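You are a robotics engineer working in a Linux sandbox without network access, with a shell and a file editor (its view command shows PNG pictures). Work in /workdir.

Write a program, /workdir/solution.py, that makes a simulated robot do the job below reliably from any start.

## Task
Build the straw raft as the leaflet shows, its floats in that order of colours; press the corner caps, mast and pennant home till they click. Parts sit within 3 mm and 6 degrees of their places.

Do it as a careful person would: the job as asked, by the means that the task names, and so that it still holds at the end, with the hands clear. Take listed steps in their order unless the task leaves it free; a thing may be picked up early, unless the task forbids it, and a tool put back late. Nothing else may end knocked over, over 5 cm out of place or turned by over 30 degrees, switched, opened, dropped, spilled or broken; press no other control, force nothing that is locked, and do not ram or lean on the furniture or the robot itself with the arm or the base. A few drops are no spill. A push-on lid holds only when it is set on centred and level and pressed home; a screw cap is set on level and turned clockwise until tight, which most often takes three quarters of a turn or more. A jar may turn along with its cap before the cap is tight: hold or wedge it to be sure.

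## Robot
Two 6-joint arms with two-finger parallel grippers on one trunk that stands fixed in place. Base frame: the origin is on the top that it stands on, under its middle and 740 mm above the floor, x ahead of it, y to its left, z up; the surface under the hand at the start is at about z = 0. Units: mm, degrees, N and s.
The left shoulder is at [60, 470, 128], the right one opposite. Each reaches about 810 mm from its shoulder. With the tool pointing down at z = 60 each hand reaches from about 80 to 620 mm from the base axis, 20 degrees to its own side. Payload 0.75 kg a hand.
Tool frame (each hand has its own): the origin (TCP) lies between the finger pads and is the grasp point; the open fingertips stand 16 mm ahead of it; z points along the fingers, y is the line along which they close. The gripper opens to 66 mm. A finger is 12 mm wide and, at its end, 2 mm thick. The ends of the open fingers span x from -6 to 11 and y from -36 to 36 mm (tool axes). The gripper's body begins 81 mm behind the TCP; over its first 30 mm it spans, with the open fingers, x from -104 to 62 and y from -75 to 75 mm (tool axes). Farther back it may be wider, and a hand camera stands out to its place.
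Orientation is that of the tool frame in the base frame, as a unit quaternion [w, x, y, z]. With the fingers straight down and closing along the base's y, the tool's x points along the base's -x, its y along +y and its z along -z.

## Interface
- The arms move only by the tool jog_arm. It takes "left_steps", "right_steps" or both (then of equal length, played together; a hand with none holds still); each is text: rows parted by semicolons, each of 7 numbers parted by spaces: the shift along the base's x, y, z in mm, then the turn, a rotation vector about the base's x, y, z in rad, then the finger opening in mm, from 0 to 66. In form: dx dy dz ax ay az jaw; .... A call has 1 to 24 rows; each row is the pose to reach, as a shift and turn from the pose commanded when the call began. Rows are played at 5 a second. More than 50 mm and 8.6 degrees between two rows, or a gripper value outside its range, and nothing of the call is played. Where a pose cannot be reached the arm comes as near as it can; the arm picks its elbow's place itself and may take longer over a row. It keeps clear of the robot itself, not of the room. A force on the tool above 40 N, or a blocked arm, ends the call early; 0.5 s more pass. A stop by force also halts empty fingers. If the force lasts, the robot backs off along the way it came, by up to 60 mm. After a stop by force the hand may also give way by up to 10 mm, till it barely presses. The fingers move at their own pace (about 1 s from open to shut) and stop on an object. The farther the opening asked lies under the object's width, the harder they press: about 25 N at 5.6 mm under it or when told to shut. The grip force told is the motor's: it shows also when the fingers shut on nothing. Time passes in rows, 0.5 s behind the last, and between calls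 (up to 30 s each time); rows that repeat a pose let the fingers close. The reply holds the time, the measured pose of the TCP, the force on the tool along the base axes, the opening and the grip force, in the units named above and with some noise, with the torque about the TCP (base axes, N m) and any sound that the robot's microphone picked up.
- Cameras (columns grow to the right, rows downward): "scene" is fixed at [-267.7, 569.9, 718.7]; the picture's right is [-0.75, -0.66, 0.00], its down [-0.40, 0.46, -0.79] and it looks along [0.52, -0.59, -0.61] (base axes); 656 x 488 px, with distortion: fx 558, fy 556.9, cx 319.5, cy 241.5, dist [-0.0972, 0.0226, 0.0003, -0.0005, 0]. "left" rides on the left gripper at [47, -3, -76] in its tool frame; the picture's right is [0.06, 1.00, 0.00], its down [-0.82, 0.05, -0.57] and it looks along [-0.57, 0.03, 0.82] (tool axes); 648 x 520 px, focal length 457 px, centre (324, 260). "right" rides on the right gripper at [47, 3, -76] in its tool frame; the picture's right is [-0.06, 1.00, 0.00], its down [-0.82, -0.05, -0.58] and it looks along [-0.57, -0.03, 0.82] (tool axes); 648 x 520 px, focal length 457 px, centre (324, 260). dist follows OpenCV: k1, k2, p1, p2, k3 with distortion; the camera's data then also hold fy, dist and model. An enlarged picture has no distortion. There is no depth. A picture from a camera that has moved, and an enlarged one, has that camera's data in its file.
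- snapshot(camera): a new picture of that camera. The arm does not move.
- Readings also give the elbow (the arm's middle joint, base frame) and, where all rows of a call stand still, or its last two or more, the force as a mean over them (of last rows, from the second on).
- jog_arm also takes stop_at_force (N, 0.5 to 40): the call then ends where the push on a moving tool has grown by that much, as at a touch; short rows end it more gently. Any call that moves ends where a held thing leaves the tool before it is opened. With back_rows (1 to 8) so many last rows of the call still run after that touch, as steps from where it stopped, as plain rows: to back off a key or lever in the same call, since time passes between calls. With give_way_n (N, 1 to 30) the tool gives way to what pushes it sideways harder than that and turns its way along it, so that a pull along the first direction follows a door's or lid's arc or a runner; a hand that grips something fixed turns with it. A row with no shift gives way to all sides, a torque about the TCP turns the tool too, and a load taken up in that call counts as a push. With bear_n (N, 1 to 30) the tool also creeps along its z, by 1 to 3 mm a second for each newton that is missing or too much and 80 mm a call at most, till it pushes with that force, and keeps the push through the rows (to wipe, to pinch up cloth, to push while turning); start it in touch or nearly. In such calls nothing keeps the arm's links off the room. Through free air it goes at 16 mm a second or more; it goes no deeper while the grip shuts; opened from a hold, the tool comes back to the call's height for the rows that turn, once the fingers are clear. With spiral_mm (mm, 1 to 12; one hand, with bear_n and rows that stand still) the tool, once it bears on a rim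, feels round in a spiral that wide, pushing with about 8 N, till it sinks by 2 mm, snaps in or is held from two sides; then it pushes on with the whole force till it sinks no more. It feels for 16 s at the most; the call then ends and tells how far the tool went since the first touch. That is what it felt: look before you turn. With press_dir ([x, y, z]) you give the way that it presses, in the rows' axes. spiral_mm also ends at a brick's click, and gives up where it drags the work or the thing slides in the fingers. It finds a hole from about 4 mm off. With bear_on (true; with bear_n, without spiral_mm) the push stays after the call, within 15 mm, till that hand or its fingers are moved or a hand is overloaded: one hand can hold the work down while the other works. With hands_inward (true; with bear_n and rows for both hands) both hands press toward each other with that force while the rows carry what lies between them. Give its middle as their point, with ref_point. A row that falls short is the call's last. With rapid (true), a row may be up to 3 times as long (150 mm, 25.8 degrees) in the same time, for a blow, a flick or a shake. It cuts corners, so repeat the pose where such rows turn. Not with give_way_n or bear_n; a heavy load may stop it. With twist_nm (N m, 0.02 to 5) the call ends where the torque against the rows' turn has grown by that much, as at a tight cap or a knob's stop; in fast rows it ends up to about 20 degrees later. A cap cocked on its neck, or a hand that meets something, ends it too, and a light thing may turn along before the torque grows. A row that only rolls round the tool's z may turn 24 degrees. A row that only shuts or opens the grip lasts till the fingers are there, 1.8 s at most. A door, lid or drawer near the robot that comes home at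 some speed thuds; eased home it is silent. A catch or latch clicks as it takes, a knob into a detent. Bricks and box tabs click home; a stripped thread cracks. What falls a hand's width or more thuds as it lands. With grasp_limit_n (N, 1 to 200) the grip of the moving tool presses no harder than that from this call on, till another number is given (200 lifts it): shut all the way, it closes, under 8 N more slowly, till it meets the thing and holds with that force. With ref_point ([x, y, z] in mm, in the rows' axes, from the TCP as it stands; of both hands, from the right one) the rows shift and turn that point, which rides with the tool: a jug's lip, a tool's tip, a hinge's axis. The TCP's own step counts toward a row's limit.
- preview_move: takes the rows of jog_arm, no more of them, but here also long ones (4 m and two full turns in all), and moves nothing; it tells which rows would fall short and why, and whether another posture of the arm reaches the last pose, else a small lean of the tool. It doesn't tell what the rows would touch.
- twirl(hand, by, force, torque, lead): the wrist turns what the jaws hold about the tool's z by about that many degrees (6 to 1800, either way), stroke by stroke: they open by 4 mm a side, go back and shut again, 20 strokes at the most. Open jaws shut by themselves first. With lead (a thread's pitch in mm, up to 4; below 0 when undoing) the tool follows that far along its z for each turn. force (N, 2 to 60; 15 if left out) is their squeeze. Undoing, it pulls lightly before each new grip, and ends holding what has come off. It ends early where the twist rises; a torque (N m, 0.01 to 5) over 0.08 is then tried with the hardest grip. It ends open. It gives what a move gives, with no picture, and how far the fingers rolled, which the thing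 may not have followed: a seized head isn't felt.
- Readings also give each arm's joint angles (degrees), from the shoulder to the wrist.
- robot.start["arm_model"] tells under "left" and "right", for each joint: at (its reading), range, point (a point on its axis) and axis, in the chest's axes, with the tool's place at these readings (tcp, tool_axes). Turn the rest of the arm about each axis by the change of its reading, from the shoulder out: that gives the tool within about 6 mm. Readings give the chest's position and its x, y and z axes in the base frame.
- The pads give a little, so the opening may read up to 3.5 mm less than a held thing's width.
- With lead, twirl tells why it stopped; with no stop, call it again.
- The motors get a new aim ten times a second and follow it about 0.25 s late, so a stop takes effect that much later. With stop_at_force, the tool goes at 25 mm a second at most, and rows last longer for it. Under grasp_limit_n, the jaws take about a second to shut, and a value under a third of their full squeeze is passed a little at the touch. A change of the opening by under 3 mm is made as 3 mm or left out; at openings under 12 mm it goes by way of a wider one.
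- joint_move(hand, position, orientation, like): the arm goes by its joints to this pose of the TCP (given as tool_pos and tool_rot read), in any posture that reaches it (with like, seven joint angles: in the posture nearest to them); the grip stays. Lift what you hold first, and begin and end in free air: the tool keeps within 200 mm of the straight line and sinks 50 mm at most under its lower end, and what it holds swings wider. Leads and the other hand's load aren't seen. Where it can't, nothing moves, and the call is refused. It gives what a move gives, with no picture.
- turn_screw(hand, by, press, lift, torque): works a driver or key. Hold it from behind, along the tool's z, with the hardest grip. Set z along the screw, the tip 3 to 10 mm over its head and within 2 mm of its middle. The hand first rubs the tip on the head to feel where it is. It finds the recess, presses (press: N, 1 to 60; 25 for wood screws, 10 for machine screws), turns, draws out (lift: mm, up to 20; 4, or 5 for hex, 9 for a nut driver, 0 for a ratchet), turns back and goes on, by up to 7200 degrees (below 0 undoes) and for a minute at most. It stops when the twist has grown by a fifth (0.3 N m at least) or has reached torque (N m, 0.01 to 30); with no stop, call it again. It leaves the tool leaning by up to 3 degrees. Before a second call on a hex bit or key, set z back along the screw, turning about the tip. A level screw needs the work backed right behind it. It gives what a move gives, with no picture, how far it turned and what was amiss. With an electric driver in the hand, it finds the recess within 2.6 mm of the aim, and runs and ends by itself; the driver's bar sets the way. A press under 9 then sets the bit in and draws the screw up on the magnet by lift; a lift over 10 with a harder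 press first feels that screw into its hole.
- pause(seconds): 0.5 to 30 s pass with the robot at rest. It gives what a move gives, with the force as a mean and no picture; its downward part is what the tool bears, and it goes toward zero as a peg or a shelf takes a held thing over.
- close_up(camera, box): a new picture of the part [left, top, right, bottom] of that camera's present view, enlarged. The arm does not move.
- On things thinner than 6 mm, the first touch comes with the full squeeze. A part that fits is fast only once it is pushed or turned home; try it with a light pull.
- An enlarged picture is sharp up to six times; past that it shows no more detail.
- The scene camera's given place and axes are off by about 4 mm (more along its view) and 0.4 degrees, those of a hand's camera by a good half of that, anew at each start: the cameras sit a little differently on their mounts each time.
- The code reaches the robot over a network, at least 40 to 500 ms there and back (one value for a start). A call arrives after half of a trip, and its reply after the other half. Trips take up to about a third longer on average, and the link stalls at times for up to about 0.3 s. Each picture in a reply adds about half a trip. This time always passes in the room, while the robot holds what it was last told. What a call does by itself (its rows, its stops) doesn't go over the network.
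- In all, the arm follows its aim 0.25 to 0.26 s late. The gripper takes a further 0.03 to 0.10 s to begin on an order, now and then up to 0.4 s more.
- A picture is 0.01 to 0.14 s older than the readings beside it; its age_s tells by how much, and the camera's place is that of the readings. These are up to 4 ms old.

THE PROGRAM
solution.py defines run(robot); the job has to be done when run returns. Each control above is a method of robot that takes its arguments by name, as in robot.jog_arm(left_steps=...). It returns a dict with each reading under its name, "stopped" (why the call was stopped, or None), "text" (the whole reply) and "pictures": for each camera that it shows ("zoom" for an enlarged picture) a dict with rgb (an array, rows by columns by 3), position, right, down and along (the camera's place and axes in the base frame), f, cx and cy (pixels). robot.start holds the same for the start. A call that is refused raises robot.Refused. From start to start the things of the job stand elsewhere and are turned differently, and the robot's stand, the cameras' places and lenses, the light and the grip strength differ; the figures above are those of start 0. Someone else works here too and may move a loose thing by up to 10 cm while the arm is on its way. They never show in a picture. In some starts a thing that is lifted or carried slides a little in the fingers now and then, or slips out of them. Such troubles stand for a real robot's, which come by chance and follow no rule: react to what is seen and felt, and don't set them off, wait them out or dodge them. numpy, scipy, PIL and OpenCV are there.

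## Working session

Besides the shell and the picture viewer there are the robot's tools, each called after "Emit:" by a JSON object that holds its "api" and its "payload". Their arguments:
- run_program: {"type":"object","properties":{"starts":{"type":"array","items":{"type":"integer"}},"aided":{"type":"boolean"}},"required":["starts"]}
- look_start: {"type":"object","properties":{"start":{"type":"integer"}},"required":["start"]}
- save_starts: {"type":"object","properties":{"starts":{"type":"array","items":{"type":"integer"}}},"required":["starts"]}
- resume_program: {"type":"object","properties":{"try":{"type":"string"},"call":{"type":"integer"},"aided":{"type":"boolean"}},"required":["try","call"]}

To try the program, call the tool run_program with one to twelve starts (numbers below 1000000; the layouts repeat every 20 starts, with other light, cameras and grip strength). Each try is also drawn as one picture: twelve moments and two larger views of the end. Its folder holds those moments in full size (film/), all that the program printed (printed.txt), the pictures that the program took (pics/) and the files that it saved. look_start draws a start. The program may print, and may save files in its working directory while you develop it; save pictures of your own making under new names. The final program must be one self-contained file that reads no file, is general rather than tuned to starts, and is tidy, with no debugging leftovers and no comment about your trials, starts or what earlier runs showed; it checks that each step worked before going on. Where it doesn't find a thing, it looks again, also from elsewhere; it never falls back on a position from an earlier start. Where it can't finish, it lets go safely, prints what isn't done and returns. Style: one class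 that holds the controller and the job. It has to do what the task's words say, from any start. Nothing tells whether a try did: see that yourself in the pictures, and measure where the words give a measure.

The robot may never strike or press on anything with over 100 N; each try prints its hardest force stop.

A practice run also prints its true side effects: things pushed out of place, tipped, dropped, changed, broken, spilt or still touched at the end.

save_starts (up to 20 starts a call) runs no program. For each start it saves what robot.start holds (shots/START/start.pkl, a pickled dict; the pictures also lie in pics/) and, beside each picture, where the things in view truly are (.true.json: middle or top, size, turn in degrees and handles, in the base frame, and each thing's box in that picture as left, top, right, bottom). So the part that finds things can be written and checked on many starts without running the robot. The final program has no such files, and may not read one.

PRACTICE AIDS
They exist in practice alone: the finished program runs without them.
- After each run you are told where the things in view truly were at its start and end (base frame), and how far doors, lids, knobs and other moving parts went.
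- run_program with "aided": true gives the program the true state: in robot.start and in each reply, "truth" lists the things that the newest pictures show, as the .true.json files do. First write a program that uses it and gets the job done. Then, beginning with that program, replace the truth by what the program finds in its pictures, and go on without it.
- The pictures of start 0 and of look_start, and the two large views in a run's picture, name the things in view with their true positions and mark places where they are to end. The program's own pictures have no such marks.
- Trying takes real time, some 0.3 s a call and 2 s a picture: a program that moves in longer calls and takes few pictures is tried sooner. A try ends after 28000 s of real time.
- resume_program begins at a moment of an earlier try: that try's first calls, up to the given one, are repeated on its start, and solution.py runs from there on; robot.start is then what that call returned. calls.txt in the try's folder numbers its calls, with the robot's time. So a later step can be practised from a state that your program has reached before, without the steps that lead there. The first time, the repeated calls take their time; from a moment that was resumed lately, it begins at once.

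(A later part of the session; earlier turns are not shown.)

```bash
cd /workdir; d=$(ls -d runs/* | tail -1); cat $d/printed.txt
```

```text
y 0.1
   Fr 2.8 2.5 12.9 11.3 10.1 8.9 8.1 13.4 11.9 10.7 9.4 8.4 7.5 6.5 6.3 5.6 5.1 4.3 4.0 3.4 3.2 3.4 2.9 2.6 -8.5 -7.3 -11.9 -10.5
   r -3.1 -3.0 -3.2 -3.4 -3.4 -3.4 -3.5 -3.9 -4.0 -4.1 -4.1 -4.2 -4.2 -4.2 -4.2 -4.2 -4.2 -4.1 -4.1 -4.1 -4.1 -4.1 -4.1 -4.1 -4.0 -3.9 -3.8 -3.7
   l -0.3 -0.3 -0.2 -0.2 -0.2 -0.2 -0.1 -0.4 -0.3 -0.2 -0.2 -0.2 -0.2 -0.2 -0.1 -0.1 -0.1 -0.3 -0.2 -0.2 -0.3 -0.3 -0.3 -0.3 -0.0 -0.1 -0.0 -0.2
   q3 2.0 2.0 2.0 2.1 2.1 2.2 2.2 2.3 2.4 2.4 2.5 2.5 2.5 2.5 2.5 2.6 2.6 2.6 2.6 2.6 2.6 2.6 2.6 2.6 2.5 2.5 2.4 2.3
   q5 -1.1 -1.1 -1.1 -1.1 -1.2 -1.2 -1.2 -1.2 -1.3 -1.3 -1.3 -1.3 -1.3 -1.3 -1.3 -1.3 -1.3 -1.3 -1.3 -1.4 -1.4 -1.4 -1.4 -1.4 -1.3 -1.3 -1.3 -1.2
   q6 0.1 0.1 0.1 0.1 0.1 0.1 0.1 0.1 0.1 0.1 0.1 0.1 0.1 0.1 0.1 0.1 0.1 0.1 0.1 0.1 0.1 0.1 0.1 0.1 0.1 0.1 0.1 0.1
pitch 0.04deg
   Fr 0.4 0.4 0.1 0.1 0.7 0.3 0.3 0.4 3.2 7.9 -16.6 -14.3 -12.6 -4.8 -6.5 -4.9 -4.6 -4.6 -4.1 -3.8 -3.6 1.3 0.7 0.6 0.4 0.2 -0.1 0.1
   r -3.4 -3.4 -3.3 -3.3 -3.3 -3.2 -3.2 -3.2 -3.2 -3.3 -3.0 -2.9 -2.9 -2.9 -2.9 -3.0 -3.0 -3.1 -2.9 -2.9 -2.9 -2.7 -3.0 -3.0 -3.0 -3.0 -3.0 -2.9
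   l -0.1 -0.1 -0.1 -0.1 -0.1 -0.1 -0.1 -0.1 -0.1 -0.1 -0.7 -0.6 -0.6 -0.6 0.2 0.1 0.1 0.1 0.2 0.2 0.1 0.1 0.1 0.1 0.1 0.1 0.1 -0.1
   q3 1.8 1.8 1.8 1.8 1.8 1.8 1.8 1.8 1.8 1.8 1.2 1.1 1.1 1.1 1.0 1.0 1.0 1.0 1.0 1.0 1.0 1.0 1.0 1.1 1.1 1.1 1.1 1.1
   q5 -0.8 -0.8 -0.8 -0.8 -0.8 -0.8 -0.9 -0.9 -0.9 -0.9 -0.2 -0.2 -0.2 -0.2 -0.1 -0.1 -0.1 -0.1 -0.1 -0.1 -0.1 -0.2 -0.2 -0.2 -0.2 -0.2 -0.3 -0.3
   q6 0.1 0.1 0.1 0.1 0.1 0.1 -0.0 -0.0 -0.0 -0.0 0.1 -0.0 -0.0 -0.0 -0.0 -0.0 -0.0 -0.0 -0.0 -0.0 -0.0 -0.0 -0.0 -0.0 -0.0 -0.0 -0.0 -0.0
yaw 0.1deg
   Fr 5.9 5.6 5.2 1.7 -3.5 -3.0 -2.8 -2.2 -1.7 -1.3 -11.4 -9.7 -8.5 -1.2 -0.9 -0.8 1.4 1.5 1.2 1.3
   r -3.1 -3.1 -3.1 -3.1 -3.3 -3.2 -3.2 -3.2 -3.2 -3.2 -3.5 -3.3 -2.9 -2.4 -2.4 -2.4 -2.5 -2.5 -2.6 -2.6
   l -0.4 -0.4 -0.4 -0.4 -0.5 -0.4 -0.5 -0.5 -0.4 -0.3 -0.4 -0.4 -0.5 0.3 0.3 0.3 0.2 0.2 0.1 0.1
   q3 1.9 1.9 1.9 1.9 1.6 1.6 1.5 1.5 1.5 1.5 1.4 1.4 1.3 1.5 1.5 1.5 1.5 1.5 1.5 1.5
   q5 -1.0 -1.1 -1.1 -1.1 -0.6 -0.6 -0.6 -0.6 -0.6 -0.6 -0.5 -0.4 -0.4 -0.8 -0.8 -0.8 -0.8 -0.8 -0.8 -0.8
   q6 0.3 0.3 0.3 0.3 0.6 0.6 0.6 0.6 0.6 0.6 1.0 1.0 1.0 1.5 1.5 1.5 1.8 1.8 1.8 1.8
tiny
   Fr 2.9 2.4 1.9 1.5 2.1 1.4 1.4 1.5 1.1 1.3 0.8 1.1
   r -3.3 -3.2 -3.2 -3.2 -3.2 -3.2 -3.1 -3.1 -3.1 -3.1 -3.1 -3.1
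   l -0.6 -0.6 -0.6 -0.6 -0.6 -0.6 -0.6 -0.6 -0.6 -0.6 -0.6 -0.6
   q3 1.4 1.4 1.4 1.4 1.4 1.4 1.4 1.4 1.4 1.4 1.4 1.4
   q5 -0.4 -0.5 -0.5 -0.5 -0.5 -0.5 -0.5 -0.5 -0.5 -0.5 -0.5 -0.5
   q6 0.3 0.3 0.3 0.3 0.3 0.3 0.3 0.3 0.3 0.3 0.3 0.3
```

```bash
cd /workdir && ls -la . src dev runs && cat src/0_head.py src/a_geom.py
```

```text
.:
total 44
drwxr-xr-x  8 agent agent 4096 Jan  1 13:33 .
drwxr-xr-x 22 root  root  4096 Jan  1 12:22 ..
drwxr-xr-x  2 agent agent 4096 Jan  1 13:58 dev
drwxr-xr-x  2 agent agent 4096 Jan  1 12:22 pics
drwxr-xr-x 10 agent agent 4096 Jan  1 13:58 runs
drwxr-xr-x 22 agent agent 4096 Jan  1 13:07 shots
-rw-r--r--  1 agent agent 5246 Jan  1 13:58 solution.py
drwxr-xr-x  2 agent agent 4096 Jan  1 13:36 src
drwxr-xr-x  3 agent agent 4096 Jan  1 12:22 start0

dev:
total 18796
drwxr-xr-x 2 agent agent    4096 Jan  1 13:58 .
drwxr-xr-x 8 agent agent    4096 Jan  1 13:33 ..
-rw-r--r-- 1 agent agent    1995 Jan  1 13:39 P1.json
-rw-r--r-- 1 agent agent    2447 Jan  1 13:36 ba.py
-rw-r--r-- 1 agent agent    2955 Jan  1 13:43 base.py
-rw-r--r-- 1 agent agent  335286 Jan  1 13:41 cams.pkl
-rw-r--r-- 1 agent agent    1351 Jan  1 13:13 camvar.py
-rw-r--r-- 1 agent agent     586 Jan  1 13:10 cat.py
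-rw-r--r-- 1 agent agent    1074 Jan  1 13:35 col.py
-rw-r--r-- 1 agent agent    3261 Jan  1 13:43 exp2.py
-rw-r--r-- 1 agent agent    1816 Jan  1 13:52 exp3.py
-rw-r--r-- 1 agent agent    1389 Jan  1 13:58 exp4.py
-rw-r--r-- 1 agent agent     902 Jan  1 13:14 kin.py
-rw-r--r-- 1 agent agent     700 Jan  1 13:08 lay.py
-rw-r--r-- 1 agent agent   27172 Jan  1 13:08 layouts.txt
-rw-r--r-- 1 agent agent    1377 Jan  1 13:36 lib.py
-rw-r--r-- 1 agent agent 4204613 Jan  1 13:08 m0.png
-rw-r--r-- 1 agent agent 4362106 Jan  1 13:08 m1.png
-rw-r--r-- 1 agent agent 4255243 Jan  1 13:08 m2.png
-rw-r--r-- 1 agent agent 4117492 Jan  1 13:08 m3.png
-rw-r--r-- 1 agent agent    1214 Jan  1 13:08 mont.py
-rw-r--r-- 1 agent agent   24811 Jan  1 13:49 mot.pkl
-rw-r--r-- 1 agent agent  296951 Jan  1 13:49 o.png
-rw-r--r-- 1 agent agent 1506799 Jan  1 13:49 o2.png
-rw-r--r-- 1 agent agent    2823 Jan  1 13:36 shapes0.py
-rw-r--r-- 1 agent agent     452 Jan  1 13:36 t1.py
-rw-r--r-- 1 agent agent     718 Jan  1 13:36 t2.py
-rw-r--r-- 1 agent agent     665 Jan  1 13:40 t3.py
-rw-r--r-- 1 agent agent    2415 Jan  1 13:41 t4.py
-rw-r--r-- 1 agent agent     819 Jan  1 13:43 t5.py
-rw-r--r-- 1 agent agent     376 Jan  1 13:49 t6.py
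-rw-r--r-- 1 agent agent    1308 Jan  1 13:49 t7.py
-rw-r--r-- 1 agent agent     669 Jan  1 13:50 t8.py
-rw-r--r-- 1 agent agent     804 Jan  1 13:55 t9.py

runs:
total 40
drwxr-xr-x 10 agent agent 4096 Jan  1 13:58 .
drwxr-xr-x  8 agent agent 4096 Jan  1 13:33 ..
drwxr-xr-x  3 agent agent 4096 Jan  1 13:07 002_start1
drwxr-xr-x  4 agent agent 4096 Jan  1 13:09 003_start0
drwxr-xr-x  4 agent agent 4096 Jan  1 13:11 004_start0
drwxr-xr-x  4 agent agent 4096 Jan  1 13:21 005_start22
drwxr-xr-x  4 agent agent 4096 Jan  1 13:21 005_start7
drwxr-xr-x  4 agent agent 4096 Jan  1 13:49 006_start22
drwxr-xr-x  4 agent agent 4096 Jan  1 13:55 007_start4
drwxr-xr-x  4 agent agent 4096 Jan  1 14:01 008_start4

src:
total 36
drwxr-xr-x 2 agent agent  4096 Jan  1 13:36 .
drwxr-xr-x 8 agent agent  4096 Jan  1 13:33 ..
-rw-r--r-- 1 agent agent   260 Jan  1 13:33 0_head.py
-rw-r--r-- 1 agent agent  8373 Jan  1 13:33 a_geom.py
-rw-r--r-- 1 agent agent 10052 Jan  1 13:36 b_vision.py
from itertools import product
from types import SimpleNamespace as Record

import cv2
import numpy as np
from scipy.optimize import least_squares
from scipy.spatial import ConvexHull
from scipy.spatial.transform import Rotation

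UP = np.array([0.0, 0.0, 1.0])
# ---------------------------------------------------------------- rigid motions

def pose(turn=None, shift=None):
    """A 4 x 4 pose from a rotation matrix and a position."""
    out = np.eye(4)
    if turn is not None:
        out[:3, :3] = turn
    if shift is not None:
        out[:3, 3] = shift
    return out


def at(x, y, z):
    return pose(shift=(x, y, z))


def about(axis, degrees):
    """The pose that turns about the x (0), y (1) or z (2) axis."""
    c, s = np.cos(np.radians(degrees)), np.sin(np.radians(degrees))
    i, j = (axis + 1) % 3, (axis + 2) % 3
    out = np.eye(4)
    out[i, i], out[i, j], out[j, i], out[j, j] = c, -s, s, c
    return out


def inv(T):
    return pose(T[:3, :3].T, -T[:3, :3].T @ T[:3, 3])


def carry(T, points):
    return np.asarray(points, float) @ T[:3, :3].T + T[:3, 3]


def step(v):
    """The pose of a shift (mm) and a rotation vector (rad)."""
    return pose(cv2.Rodrigues(np.asarray(v[3:], float))[0], v[:3])


def unstep(T):
    return np.r_[T[:3, 3], Rotation.from_matrix(T[:3, :3]).as_rotvec()]


def unit(v):
    v = np.asarray(v, float)
    return v / (np.linalg.norm(v, axis=-1, keepdims=True) + 1e-12)


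def angle(a, b):
    return np.degrees(np.arccos(np.clip(unit(a) @ unit(b), -1, 1)))


def heading(v):
    return np.degrees(np.arctan2(v[1], v[0]))


def wrap(degrees, period=360):
    return (degrees + period / 2) % period - period / 2


# ---------------------------------------------------------------- shapes
# A shape has convex solids (to hide and to collide), points on its sharp edges
# (place, tangent, normals of the two faces) and rings of its round surfaces
# (centre, axis, radius, slope), which give the outline for each view.

def shape(solids=(), edges=None, rings=None):
    return Record(solids=list(solids),
                  edges=np.zeros((0, 4, 3)) if edges is None else edges,
                  rings=np.zeros((0, 8)) if rings is None else rings)


def solid(corners):
    corners = np.asarray(corners, float)
    hull = ConvexHull(corners)
    planes = hull.equations[np.unique(hull.equations.round(4), axis=0, return_index=True)[1]]
    centre = (corners.min(0) + corners.max(0)) / 2
    return Record(corners=corners, planes=planes, hull=hull, centre=centre,
                  radius=np.linalg.norm(corners - centre, axis=1).max())


def block(corners, spacing=3.0):
    """A convex body with flat faces."""
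    body = solid(corners)
    hull, found = body.hull, {}
    for face, others in enumerate(hull.neighbors):
        for k, other in enumerate(others):
            a, b = hull.equations[face, :3], hull.equations[other, :3]
            if a @ b < 0.95:
                found[tuple(sorted(np.delete(hull.simplices[face], k)))] = a, b
    edges = []
    for (i, j), (a, b) in sorted(found.items()):
        start, run = body.corners[i], body.corners[j] - body.corners[i]
        count = int(np.linalg.norm(run) / spacing + 0.37)
        edges += [(start + run * (n + 0.5) / count, unit(run), a, b) for n in range(count)]
    return shape([body], np.array(edges).reshape(-1, 4, 3))


def box(x, y, z, spacing=3.0):
    return block(list(product(x, y, z)), spacing)


def spokes(count):
    turn = (np.arange(count) + 0.5) * 2 * np.pi / count
    return np.c_[np.cos(turn), np.sin(turn), np.zeros(count)]


def rim(radius, z, first, second, spacing=1.5):
    """A circular edge; the normals of its faces are given as (outward, upward)."""
    out = spokes(int(np.clip(2 * np.pi * radius / spacing + 0.37, 12, 48)))
    faces = [unit(out * n[0] + UP * n[1]) for n in (first, second)]
    return shape(edges=np.stack([out * radius + UP * z, np.cross(UP, out), *faces], axis=1))


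def turned(profile, spacing=1.5):
    """A convex body turned about z, from (radius, z) pairs that run upward."""
    profile = np.array(profile, float)
    runs = np.diff(profile, axis=0)
    normals = [(0, -1), *unit(np.c_[runs[:, 1], -runs[:, 0]]), (0, 1)]
    rims = [rim(*profile[i], normals[i], normals[i + 1], min(spacing, 1.5)) for i in range(len(profile))]
    rings = []
    for start, run in zip(profile, runs):
        count = int(run[1] / spacing + 0.37)
        for n in range(count):
            radius, z = start + run * (n + 0.5) / count
            rings.append((0, 0, z, 0, 0, 1, radius, -run[0] / run[1]))
    body = solid(np.vstack([spokes(12) * radius + UP * z for radius, z in profile]))
    return shape([body], np.vstack([r.edges for r in rims]), np.array(rings).reshape(-1, 8))


def bore(radius, z, facing=1):
    """The mouth of a round hole in a level face."""
    return rim(radius, z, (0, facing), (-1, 0), 1.2)


def torus(major, minor):
    out = spokes(48)
    rings = np.c_[out * major, np.cross(UP, out), np.full(48, minor), np.zeros(48)]
    section = spokes(8)[:, [0, 2, 1]] * minor * 0.97 + (major, 0, 0)
    solids = [solid(np.vstack([carry(about(2, a + b), section) for b in (0, 30)])) for a in range(0, 360, 30)]
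    return shape(solids, rings=rings)


def moved(T, part):
    edges = part.edges @ T[:3, :3].T
    edges[:, 0] += T[:3, 3]
    rings = np.c_[carry(T, part.rings[:, :3]), part.rings[:, 3:6] @ T[:3, :3].T, part.rings[:, 6:]]
    return shape([solid(carry(T, s.corners)) for s in part.solids], edges, rings)


def depth_in(solids, points):
    """How deep each point lies in the solids; below 0, about how far outside."""
    depth = np.full(len(points), -np.inf)
    for s in solids:
        depth = np.maximum(depth, -(points @ s.planes[:, :3].T + s.planes[:, 3]).max(1))
    return depth


def joined(*parts):
    """One shape from several, without the edges that another part covers or continues."""
    edges = []
    for part in parts:
        others = [s for other in parts if other is not part for s in other.solids]
        place, _, a, b = part.edges.transpose(1, 0, 2)
        probes = (a - 0.5 * b, b - 0.5 * a, a + b)
        free = np.all([depth_in(others, place + 0.2 * p) < 0 for p in probes], axis=0)
        is_bore = depth_in(others, place + 0.2 * a) < 0 if not part.solids else False
        edges.append(part.edges[free | is_bore])
    return shape([s for part in parts for s in part.solids], np.vstack(edges),
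                 np.vstack([part.rings for part in parts]))


def blocked(solids, eye, points, far=1.0):
    """Which sight lines from the eye meet a solid before far times the way to their point."""
    rays = points - eye
    lengths = np.linalg.norm(rays, axis=1)
    hit = np.zeros(len(points), bool)
    for s in solids:
        middle = s.centre - eye
        along = rays @ middle / lengths
        near = np.flatnonzero((middle @ middle - along ** 2 < s.radius ** 2) & ~hit)
        if len(near):
            rate = rays[near] @ s.planes[:, :3].T
            cross = -(s.planes[:, :3] @ eye + s.planes[:, 3]) / np.where(rate == 0, 1e-12, rate)
            enter = np.where(rate < 0, cross, 0).max(1)
            leave = np.where(rate >= 0, cross, far).min(1)
            hit[near] = enter < leave
    return hit


def contours(part, eye):
    """Points of the shape's edges as seen from the eye: place, tangent, the way out of the body,
    the way off its surface, whether both faces are seen, and each point's number."""
    place, tangent, a, b = part.edges.transpose(1, 0, 2)
    sight = unit(eye - place)
    face_a, face_b = (a * sight).sum(1), (b * sight).sum(1)
    seen = np.maximum(face_a, face_b) > 0.08
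    crease = np.minimum(face_a, face_b) > 0.08
    off = unit(a + b + 0.2 * sight)
    centre, axis, radius, slope = part.rings[:, :3], part.rings[:, 3:6], part.rings[:, 6], part.rings[:, 7]
    height = ((eye - centre) * axis).sum(1)
    level = eye - centre - height[:, None] * axis
    cos = (radius - slope * height) / (np.linalg.norm(level, axis=1) + 1e-9)
    sin = np.sqrt(np.clip(1 - cos ** 2, 0, 1))
    groups = [(place, tangent, a + b, off, crease, seen)]
    for side in (1, -1):
        out = unit(level) * cos[:, None] + np.cross(axis, unit(level)) * (side * sin)[:, None]
        normal = unit(out + axis * slope[:, None])
        point = centre + out * radius[:, None]
        groups.append((point, unit(np.cross(normal, eye - point)), normal, normal,
                       np.zeros(len(cos), bool), np.abs(cos) < 0.9))
    *columns, keep = (np.concatenate(column) for column in zip(*groups))
    return [column[keep] for column in columns] + [np.flatnonzero(keep)]
```

```bash
cd /workdir && cat src/b_vision.py && cat dev/lib.py dev/kin.py dev/shapes0.py
```

```text
# ---------------------------------------------------------------- pictures
# A colour is a stretch in the plane of log(red / green) and log(blue / green).

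COLOURS = {
    "white": ((0.02, -0.01), (0.11, -0.12)), "wood": ((0.17, -0.25), (0.27, -0.42)),
    "brown": ((0.40, -0.44), (0.52, -0.58)), "orange": ((0.58, -0.75), (0.90, -1.30)),
    "yellow": ((0.15, -0.85), (0.22, -1.80)), "red": ((0.90, -0.15), (1.60, -0.20)),
    "green": ((-0.30, -0.42), (-0.75, -0.90)), "blue": ((-0.25, 0.40), (-0.70, 0.68)),
    "purple": ((0.35, 0.45), (0.55, 0.80)), "pink": ((0.38, 0.08), (0.70, 0.16)),
}


def tint(rgb):
    light = np.log(rgb + 6)
    return light[..., 0] - light[..., 1], light[..., 2] - light[..., 1]


def likeness(view, rgb, colour):
    """How surely each pixel has that colour, from 0 to 1."""
    dark = np.clip((view.dark - rgb.max(-1)) / (0.4 * view.dark) + 0.5, 0, 1)
    a, b = tint(rgb)
    a, b = a - view.cast[0], b - view.cast[1]
    if colour == "black":
        return dark * np.clip((0.42 - np.hypot(a, b)) / 0.15, 0, 1)
    apart = {}
    for name, ((a0, b0), (a1, b1)) in COLOURS.items():
        t = np.clip(((a - a0) * (a1 - a0) + (b - b0) * (b1 - b0)) / ((a1 - a0) ** 2 + (b1 - b0) ** 2), 0, 1)
        apart[name] = np.hypot(a - a0 - t * (a1 - a0), b - b0 - t * (b1 - b0))
    own = apart.pop(colour)
    sure = np.clip(0.5 + (np.min(list(apart.values()), axis=0) - own) / 0.12, 0, 1)
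    return sure * (1 - dark) if colour == "white" else sure


def project(view, points):
    """Pixels of points given in the camera's frame."""
    return points[..., :2] / np.maximum(points[..., 2:], 1e-3) * view.f + view.centre


def sight_lines(view, pixels):
    pixels = np.atleast_2d(np.asarray(pixels, float))
    return np.c_[(pixels - view.centre) / view.f, np.ones(len(pixels))]


def in_picture(view, points, margin=4):
    u, v = project(view, points).T
    height, width = view.rgb.shape[:2]
    return (points[:, 2] > 15) & (u > margin) & (u < width - margin) & (v > margin) & (v < height - margin)


def edge_samples(view, parts, T, hiders):
    """The edge points that the view should show of the parts (shape, colour), whose frame is T in the camera's.
    The hiders are other things (shape, pose in the camera's frame) that may stand before them."""
    eye = inv(T)[:3, 3]
    solids = [s for part, _ in parts for s in part.solids]
    columns = []
    for number, (part, _) in enumerate(parts):
        place, tangent, out, off, crease, index = contours(part, eye)
        seen = carry(T, place)
        keep = in_picture(view, seen)
        keep[keep] = ~blocked(solids, eye, (place + 0.4 * off)[keep])
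        place, tangent, out, crease, index, seen = (c[keep] for c in (place, tangent, out, crease, index, seen))
        across = unit(np.cross(tangent, place - eye))
        across *= np.where((across * out).sum(1) < 0, -1, 1)[:, None]
        beside = across * (2.5 * seen[:, 2:] / view.f)
        keep = np.linalg.norm(np.cross(tangent, unit(place - eye)), axis=1) > 0.25
        for other, S in hiders:
            back = inv(S) @ T
            for side in (-1.5, 1.5):
                keep[keep] = ~blocked(other.solids, inv(S)[:3, 3], carry(back, (place + side * beside)[keep]), 0.99)
        inner = crease | blocked(part.solids, eye, place + beside, 9.0)
        normal = unit((across @ T[:3, :3].T)[:, :2])
        columns.append([c[keep] for c in (place, project(view, seen), normal, inner, index,
                                          np.full(len(place), number))])
    place, pixel, normal, inner, index, owner = (np.concatenate(column) for column in zip(*columns))
    return Record(place=place, pixel=pixel, normal=normal, inner=inner, index=index, owner=owner)


def edge_scores(view, samples, colours, reach):
    """Along each sample's normal: the contrast, and how well each spot passes for that edge."""
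    offsets = np.arange(-reach - 4, reach + 5)
    tangent = samples.normal[:, ::-1] * (1, -1)
    profile = 0
    for side in (-1.2, 0, 1.2):
        spots = ((samples.pixel + side * tangent)[:, None] + offsets[:, None] * samples.normal[:, None])
        profile = profile + cv2.remap(view.rgb, spots.astype(np.float32), None, cv2.INTER_LINEAR,
                                      borderMode=cv2.BORDER_REPLICATE) / 3
    contrast = np.linalg.norm(profile[:, 4:-2] - profile[:, 2:-4], axis=2)
    level = np.linalg.norm(profile[:, 3:-3], axis=2)
    like = np.zeros(profile.shape[:2])
    for number, colour in enumerate(colours):
        mine = samples.owner == number
        like[mine] = likeness(view, profile[mine], colour)
    inside = np.maximum(like[:, :-6], like[:, 1:-5])
    outside = np.minimum(like[:, 6:], like[:, 5:-1])
    suits = np.where(samples.inner[:, None], 0.6 * inside * (0.4 + 0.6 * outside), inside * (1 - 0.85 * outside))
    strength = contrast / (4 + 0.07 * level)
    return contrast, suits * strength ** 2 / (1 + strength ** 2)


def edge_peaks(contrast, score, reach):
    """The best three edges along each normal: offsets in pixels, and scores."""
    before, here, after = contrast[:, :-2], contrast[:, 1:-1], contrast[:, 2:]
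    peak = (here > before) & (here >= after)
    offset = np.arange(-reach, reach + 1) + 0.5 * (after - before) / np.maximum(2 * here - before - after, 1e-6)
    score = score[:, 1:-1] * peak
    best = np.argsort(-score, axis=1)[:, :3]
    score = np.take_along_axis(score, best, 1)
    return np.where(score > 0, np.take_along_axis(offset, best, 1), 0), score


def edge_rates(view, samples, T):
    """How far each sample has gone along its normal at pose T, and its rates for a step of T."""
    seen = carry(T, samples.place)
    gone = ((project(view, seen) - samples.pixel) * samples.normal).sum(1)
    pull = np.c_[samples.normal, -(samples.normal * seen[:, :2]).sum(1) / seen[:, 2]] * (view.f / seen[:, 2:])
    pull = pull @ T[:3, :3]
    return gone, np.c_[pull, np.cross(samples.place, pull)]


def fit_edges(view, parts, T, doubt, hiders=(), start=None):
    """Fit the pose T (in the camera's frame; doubt is its covariance) to the edges in the picture.
    Gives the pose, what the picture tells about it (an information matrix) and how well the edges match."""
    expected, T = T, T if start is None else start
    firmness, colours = np.linalg.inv(doubt), [colour for _, colour in parts]
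    root, dice = np.linalg.cholesky(doubt), np.random.default_rng(0)
    result, reach = Record(pose=T, info=np.zeros((6, 6)), match=0.0, count=0, samples=None), None
    for turn in range(6):
        samples = edge_samples(view, parts, T, hiders)
        if len(samples.place) < 8:
            return Record(pose=expected, info=np.zeros((6, 6)), match=0.0, count=0, samples=None)
        rates = edge_rates(view, samples, T)[1]
        if reach is None:
            reach = int(np.clip(2.5 * np.percentile(np.linalg.norm(rates @ root, axis=1), 80), 4, 60))
        contrast, score = edge_scores(view, samples, colours, reach)
        if reach > 6:
            T = T @ step(best_step(score, rates, unstep(inv(expected) @ T), root, reach, dice))
            reach = max(reach // 2, 5) if reach > 14 else 5
            continue
        offset, score = edge_peaks(contrast, score, reach)
        for width in (2.5, 1.8, 1.2, 0.9, 0.9):
            gone, rates = edge_rates(view, samples, T)
            miss = offset - gone[:, None]
            share = score / (1 + (miss / width) ** 2) ** 2
            best = share.argmax(1)[:, None]
            miss, share = np.take_along_axis(miss, best, 1)[:, 0], np.take_along_axis(share, best, 1)[:, 0]
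            weight = share / (0.6 ** 2 * max(1.0, share.sum() / 40))
            info = (rates.T * weight) @ rates
            T = T @ step(np.linalg.solve(info + firmness,
                                         rates.T @ (weight * miss) - firmness @ unstep(inv(expected) @ T)))
        met = (np.abs(miss) < 1.5) & (share > 0.12)
        samples.found, samples.share = gone + miss, share
        outline = ~samples.inner if (~samples.inner).sum() >= 8 else np.ones(len(met), bool)
        result = Record(pose=T, info=info, match=met[outline].mean(), count=int(met.sum()), samples=samples)
        if np.percentile(np.abs(gone), 90) < 1.0:
            break
    return result


def best_step(score, rates, strayed, root, reach, dice):
    """A random search for the step that lays the most samples on edges."""
    some = slice(None, None, len(rates) // 400 + 1)
    score, rates = score[some].astype(np.float32), rates[some]
    rows, centre, spread = np.arange(len(rates)), np.zeros(6), np.eye(6)
    spread *= min(1.2, reach / 2 / np.percentile(np.linalg.norm(rates @ root, axis=1), 80))
    origin = np.linalg.solve(root, strayed)
    for blur in (reach / 7, reach / 10, reach / 14, reach / 20, reach / 30):
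        soft = cv2.GaussianBlur(cv2.dilate(score, np.ones((1, 2 * int(blur) + 1))), (0, 1), max(blur, 0.7))
        soft[:, [0, -1]] = 0
        tries = centre + np.vstack([np.zeros(6), dice.normal(size=(700, 6))]) @ spread.T
        columns = np.clip(np.rint(tries @ (rates @ root).T).astype(int) + reach + 1, 0, score.shape[1] - 1)
        worth = soft[rows, columns].mean(1) - 0.004 * ((tries + origin) ** 2).sum(1)
        elite = tries[np.argsort(-worth)[:25]]
        centre = elite[0]
        spread = np.linalg.cholesky((elite - centre).T @ (elite - centre) / 25 + 0.02 * spread @ spread.T)
    return root @ centre


def doubt_of(shift, degrees):
    """A pose's covariance from its likely errors along and about its own axes."""
    return np.diag(np.r_[np.broadcast_to(shift, 3), np.radians(np.broadcast_to(degrees, 3))] ** 2)


def adjoint(T):
    """Turns a small step of the frame T into the same step of T's parent frame."""
    turn, out = T[:3, :3], np.zeros((6, 6))
    out[:3, :3] = out[3:, 3:] = turn
    out[:3, 3:] = np.cross(T[:3, 3], turn.T).T
    return out


def doubt_at(doubt, T):
    """The covariance that a frame's doubt brings to the frame T fixed in it."""
    shift = adjoint(inv(T))
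    return shift @ doubt @ shift.T
import glob,pickle,json,sys,time
for f in ('0_head','a_geom','b_vision'): exec(compile(open(f'/workdir/src/{f}.py').read(),f'src/{f}.py','exec'))
np.set_printoptions(precision=2,suppress=True,linewidth=200)
def mkview(p,rgb=None):
    rgb=p['rgb'] if rgb is None else rgb
    R=np.array([p['right'],p['down'],p['along']],float).T; u,_,vt=np.linalg.svd(R)
    return Record(rgb=cv2.GaussianBlur(rgb.astype(np.float32),(0,0),0.6),raw=rgb,f=p['f'],centre=np.array([p['cx']-0.5,p['cy']-0.5]),told=pose(u@vt,p['position']),dark=70.,cast=(0,0))
def loadview(path):
    return mkview(json.load(open(path[:-4]+'.json')),cv2.imread(path)[:,:,::-1].copy())
def draw(view,sam,im=None,sc=1,col=None):
    if im is None: im=cv2.resize(view.raw[:,:,::-1],None,fx=sc,fy=sc,interpolation=cv2.INTER_CUBIC)
    if sam is None: return im
    sh=getattr(sam,'share',np.ones(len(sam.pixel)))
    for p,i,s in zip(sam.pixel,sam.inner,sh):
        c=col or ((0,0,255) if s<0.12 else (255,255,0) if i else (0,255,0))
        cv2.circle(im,(int((p[0]+.5)*sc*16-8),int((p[1]+.5)*sc*16-8)),10,c,-1,cv2.LINE_AA,4)
    return im
def grid(ims,cols,out='dev/o.png',sc=1):
    ims=[cv2.resize(i,None,fx=sc,fy=sc,interpolation=cv2.INTER_AREA) if sc!=1 else i for i in ims]
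    while len(ims)%cols: ims.append(ims[0]*0)
    cv2.imwrite(out,np.vstack([np.hstack(ims[i:i+cols]) for i in range(0,len(ims),cols)]))
def Tm(R=None,p=None):
    T=np.eye(4)
    if R is not None: T[:3,:3]=R
    if p is not None: T[:3,3]=p
    return T
def fk(h,q):
    sg=-1 if h=='left' else 1
    q1,q2,q3,q4,q5,q6=q
    T=Tm(Rz(sg*q1),[60,-sg*470,128])@Tm(Ry(q2))@Tm(Ry(q3-90),[60,0,300])@Tm(Rx(sg*q4),[0,0,0])@Tm(Ry(q5),[300,0,0])@Tm(Rx(sg*q6))@Tm(Ry(90),[200,0,0])
    return T
def ik(h,T):
    sg=-1 if h=='left' else 1
    w=T[:3,3]-200*T[:3,2]-np.array([60,-sg*470,128]); az=np.degrees(np.arctan2(w[1],w[0]))
    r=np.hypot(w[0],w[1]); d=np.linalg.norm(w); a=np.hypot(300,60); b=300
    if d>a+b-3: return None
    A=np.degrees(np.arccos((a*a+d*d-b*b)/(2*a*d))); C=180-np.degrees(np.arccos((a*a+b*b-d*d)/(2*a*b)))
    q2=np.degrees(np.arctan2(r,w[2]))-A-11.31; q3=C+11.31
    M=(Rz(az)@Ry(q2+q3-90)).T@T[:3,:3]@Ry(-90)
    e=Rot.from_matrix(M).as_euler('XYX',degrees=True)
    return np.array([sg*az,q2,q3,sg*e[0],e[1],sg*e[2]])
P0=dict(rail_y0=81,rail_y1=104,rail_x=97,rail_z=6,blk_x0=79,blk_x1=96,blk_y0=82,blk_y1=100,blk_z=20,pin_x=88,pin_y=91,pin_r=4,pin_z=40,pin_c=1.0,
 pitch=26,tooth_w=6.5,tooth_top=4,tooth_zs=12,tooth_z=16,tooth_y0=82,tooth_y1=100,wall_x=78,wall_y0=101.5,wall_z=16,cr_x0=83,cr_x1=93,cr_z=4,
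 b_x0=-155,b_x1=115,b_y=360,b_z=-9,fl_x=-128,fl_p=43,fl_y=250,fl_z=14,fl_r=6,fl_l=100,
 bar_w=9,bar_l=98,bar_t=8,bar_hx=88,bar_hr=5,peg_r=3.5,peg_z=20,peg_c=1,bar_x=5,bar_y=-155,bar_z=8)
def frame(p):
    p=Record(**p); parts=[]
    for s in(1,-1):
        parts+=[box((-p.rail_x,p.rail_x),(s*p.rail_y0,s*p.rail_y1),(0,p.rail_z)),box((-p.wall_x,p.wall_x),(s*p.wall_y0,s*p.rail_y1),(1,p.wall_z)),
                box((s*p.cr_x0,s*p.cr_x1),(-85,85),(0,p.cr_z))]
        for k in range(-3,4):
            parts.append(block([(k*p.pitch+e*w,s*y,z) for e in(1,-1) for y in(p.tooth_y0,p.tooth_y1) for w,z in((p.tooth_w,1),(p.tooth_w,p.tooth_zs),(p.tooth_top,p.tooth_z))]))
        for e in(1,-1):
            parts+=[box((e*p.blk_x0,e*p.blk_x1),(s*p.blk_y0,s*p.blk_y1),(1,p.blk_z)),moved(at(e*p.pin_x,s*p.pin_y,0),turned([(p.pin_r,17),(p.pin_r,p.pin_z-p.pin_c),(p.pin_r-p.pin_c,p.pin_z)]))]
    return joined(*parts)
def board(p):
    p=Record(**p); return box((p.b_x0,p.b_x1),(-p.b_y,p.b_y),(p.b_z,0),8)
def floats(p,ks):
    p=Record(**p); return joined(*[moved(at(p.fl_x+k*p.fl_p,p.fl_y,p.fl_z)@about(0,90),turned([(p.fl_r,-p.fl_l),(p.fl_r,p.fl_l)],6)) for k in ks])
def world(p):
    return [(frame(p),'white'),(board(p),'wood'),(floats(p,(0,4)),'blue'),(floats(p,(1,2)),'red'),(floats(p,(3,5)),'yellow')]
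P0.update(tooth_pw=0,dk_l=103,dk_w=23,dk_t=7,dk_hx=91,dk_hr=4.5,so_x=20,so_r=8.5,so_z=22,so_br=4.5,so_cr=5.5,bo_x=-40,bo_r=8,bo_z=21,bo_c=2,dk_x=5,dk_y=-268,
 st_x0=-45,st_x1=55,st_w=4,st_y0=-290,st_y1=-135,st_z=8,bar2_y=-205,
 ms_x=-40,ms_y=-335,ms_r=12,ms_z=24,m_r=4,m_z=150,m_c0=30,m_c1=33,m_cr=6.5)
def bar(p):
    p=Record(**p)
    return joined(box((-p.bar_l,p.bar_l),(-p.bar_w,p.bar_w),(0,p.bar_t)),turned([(p.peg_r,1),(p.peg_r,p.peg_z-p.peg_c),(p.peg_r-p.peg_c,p.peg_z)]),*[moved(at(s*p.bar_hx,0,0),bore(p.bar_hr,p.bar_t)) for s in(1,-1)])
def deck(p):
    p=Record(**p)
    return joined(box((-p.dk_l,p.dk_l),(-p.dk_w,p.dk_w),(0,p.dk_t)),moved(at(p.bo_x,0,0),turned([(p.bo_r,1),(p.bo_r,p.bo_z-p.bo_c),(p.bo_r-p.bo_c,p.bo_z)])),
      moved(at(p.so_x,0,0),turned([(p.so_r,1),(p.so_r,p.so_z)])),moved(at(p.so_x,0,0),bore(p.so_cr,p.so_z)),*[moved(at(s*p.dk_hx,0,0),bore(p.dk_hr,p.dk_t)) for s in(1,-1)])
def world(p):
    q=Record(**p); b=bar(p)
    return [(frame(p),'white'),(board(p),'wood'),(floats(p,(0,4)),'blue'),(floats(p,(1,2)),'red'),(floats(p,(3,5)),'yellow'),
      (moved(at(q.bar_x,q.bar_y,q.bar_z),b),'green'),(moved(at(q.bar_x,q.bar2_y,q.bar_z),b),'green'),(moved(at(q.dk_x,q.dk_y,q.bar_z),deck(p)),'brown')]
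```

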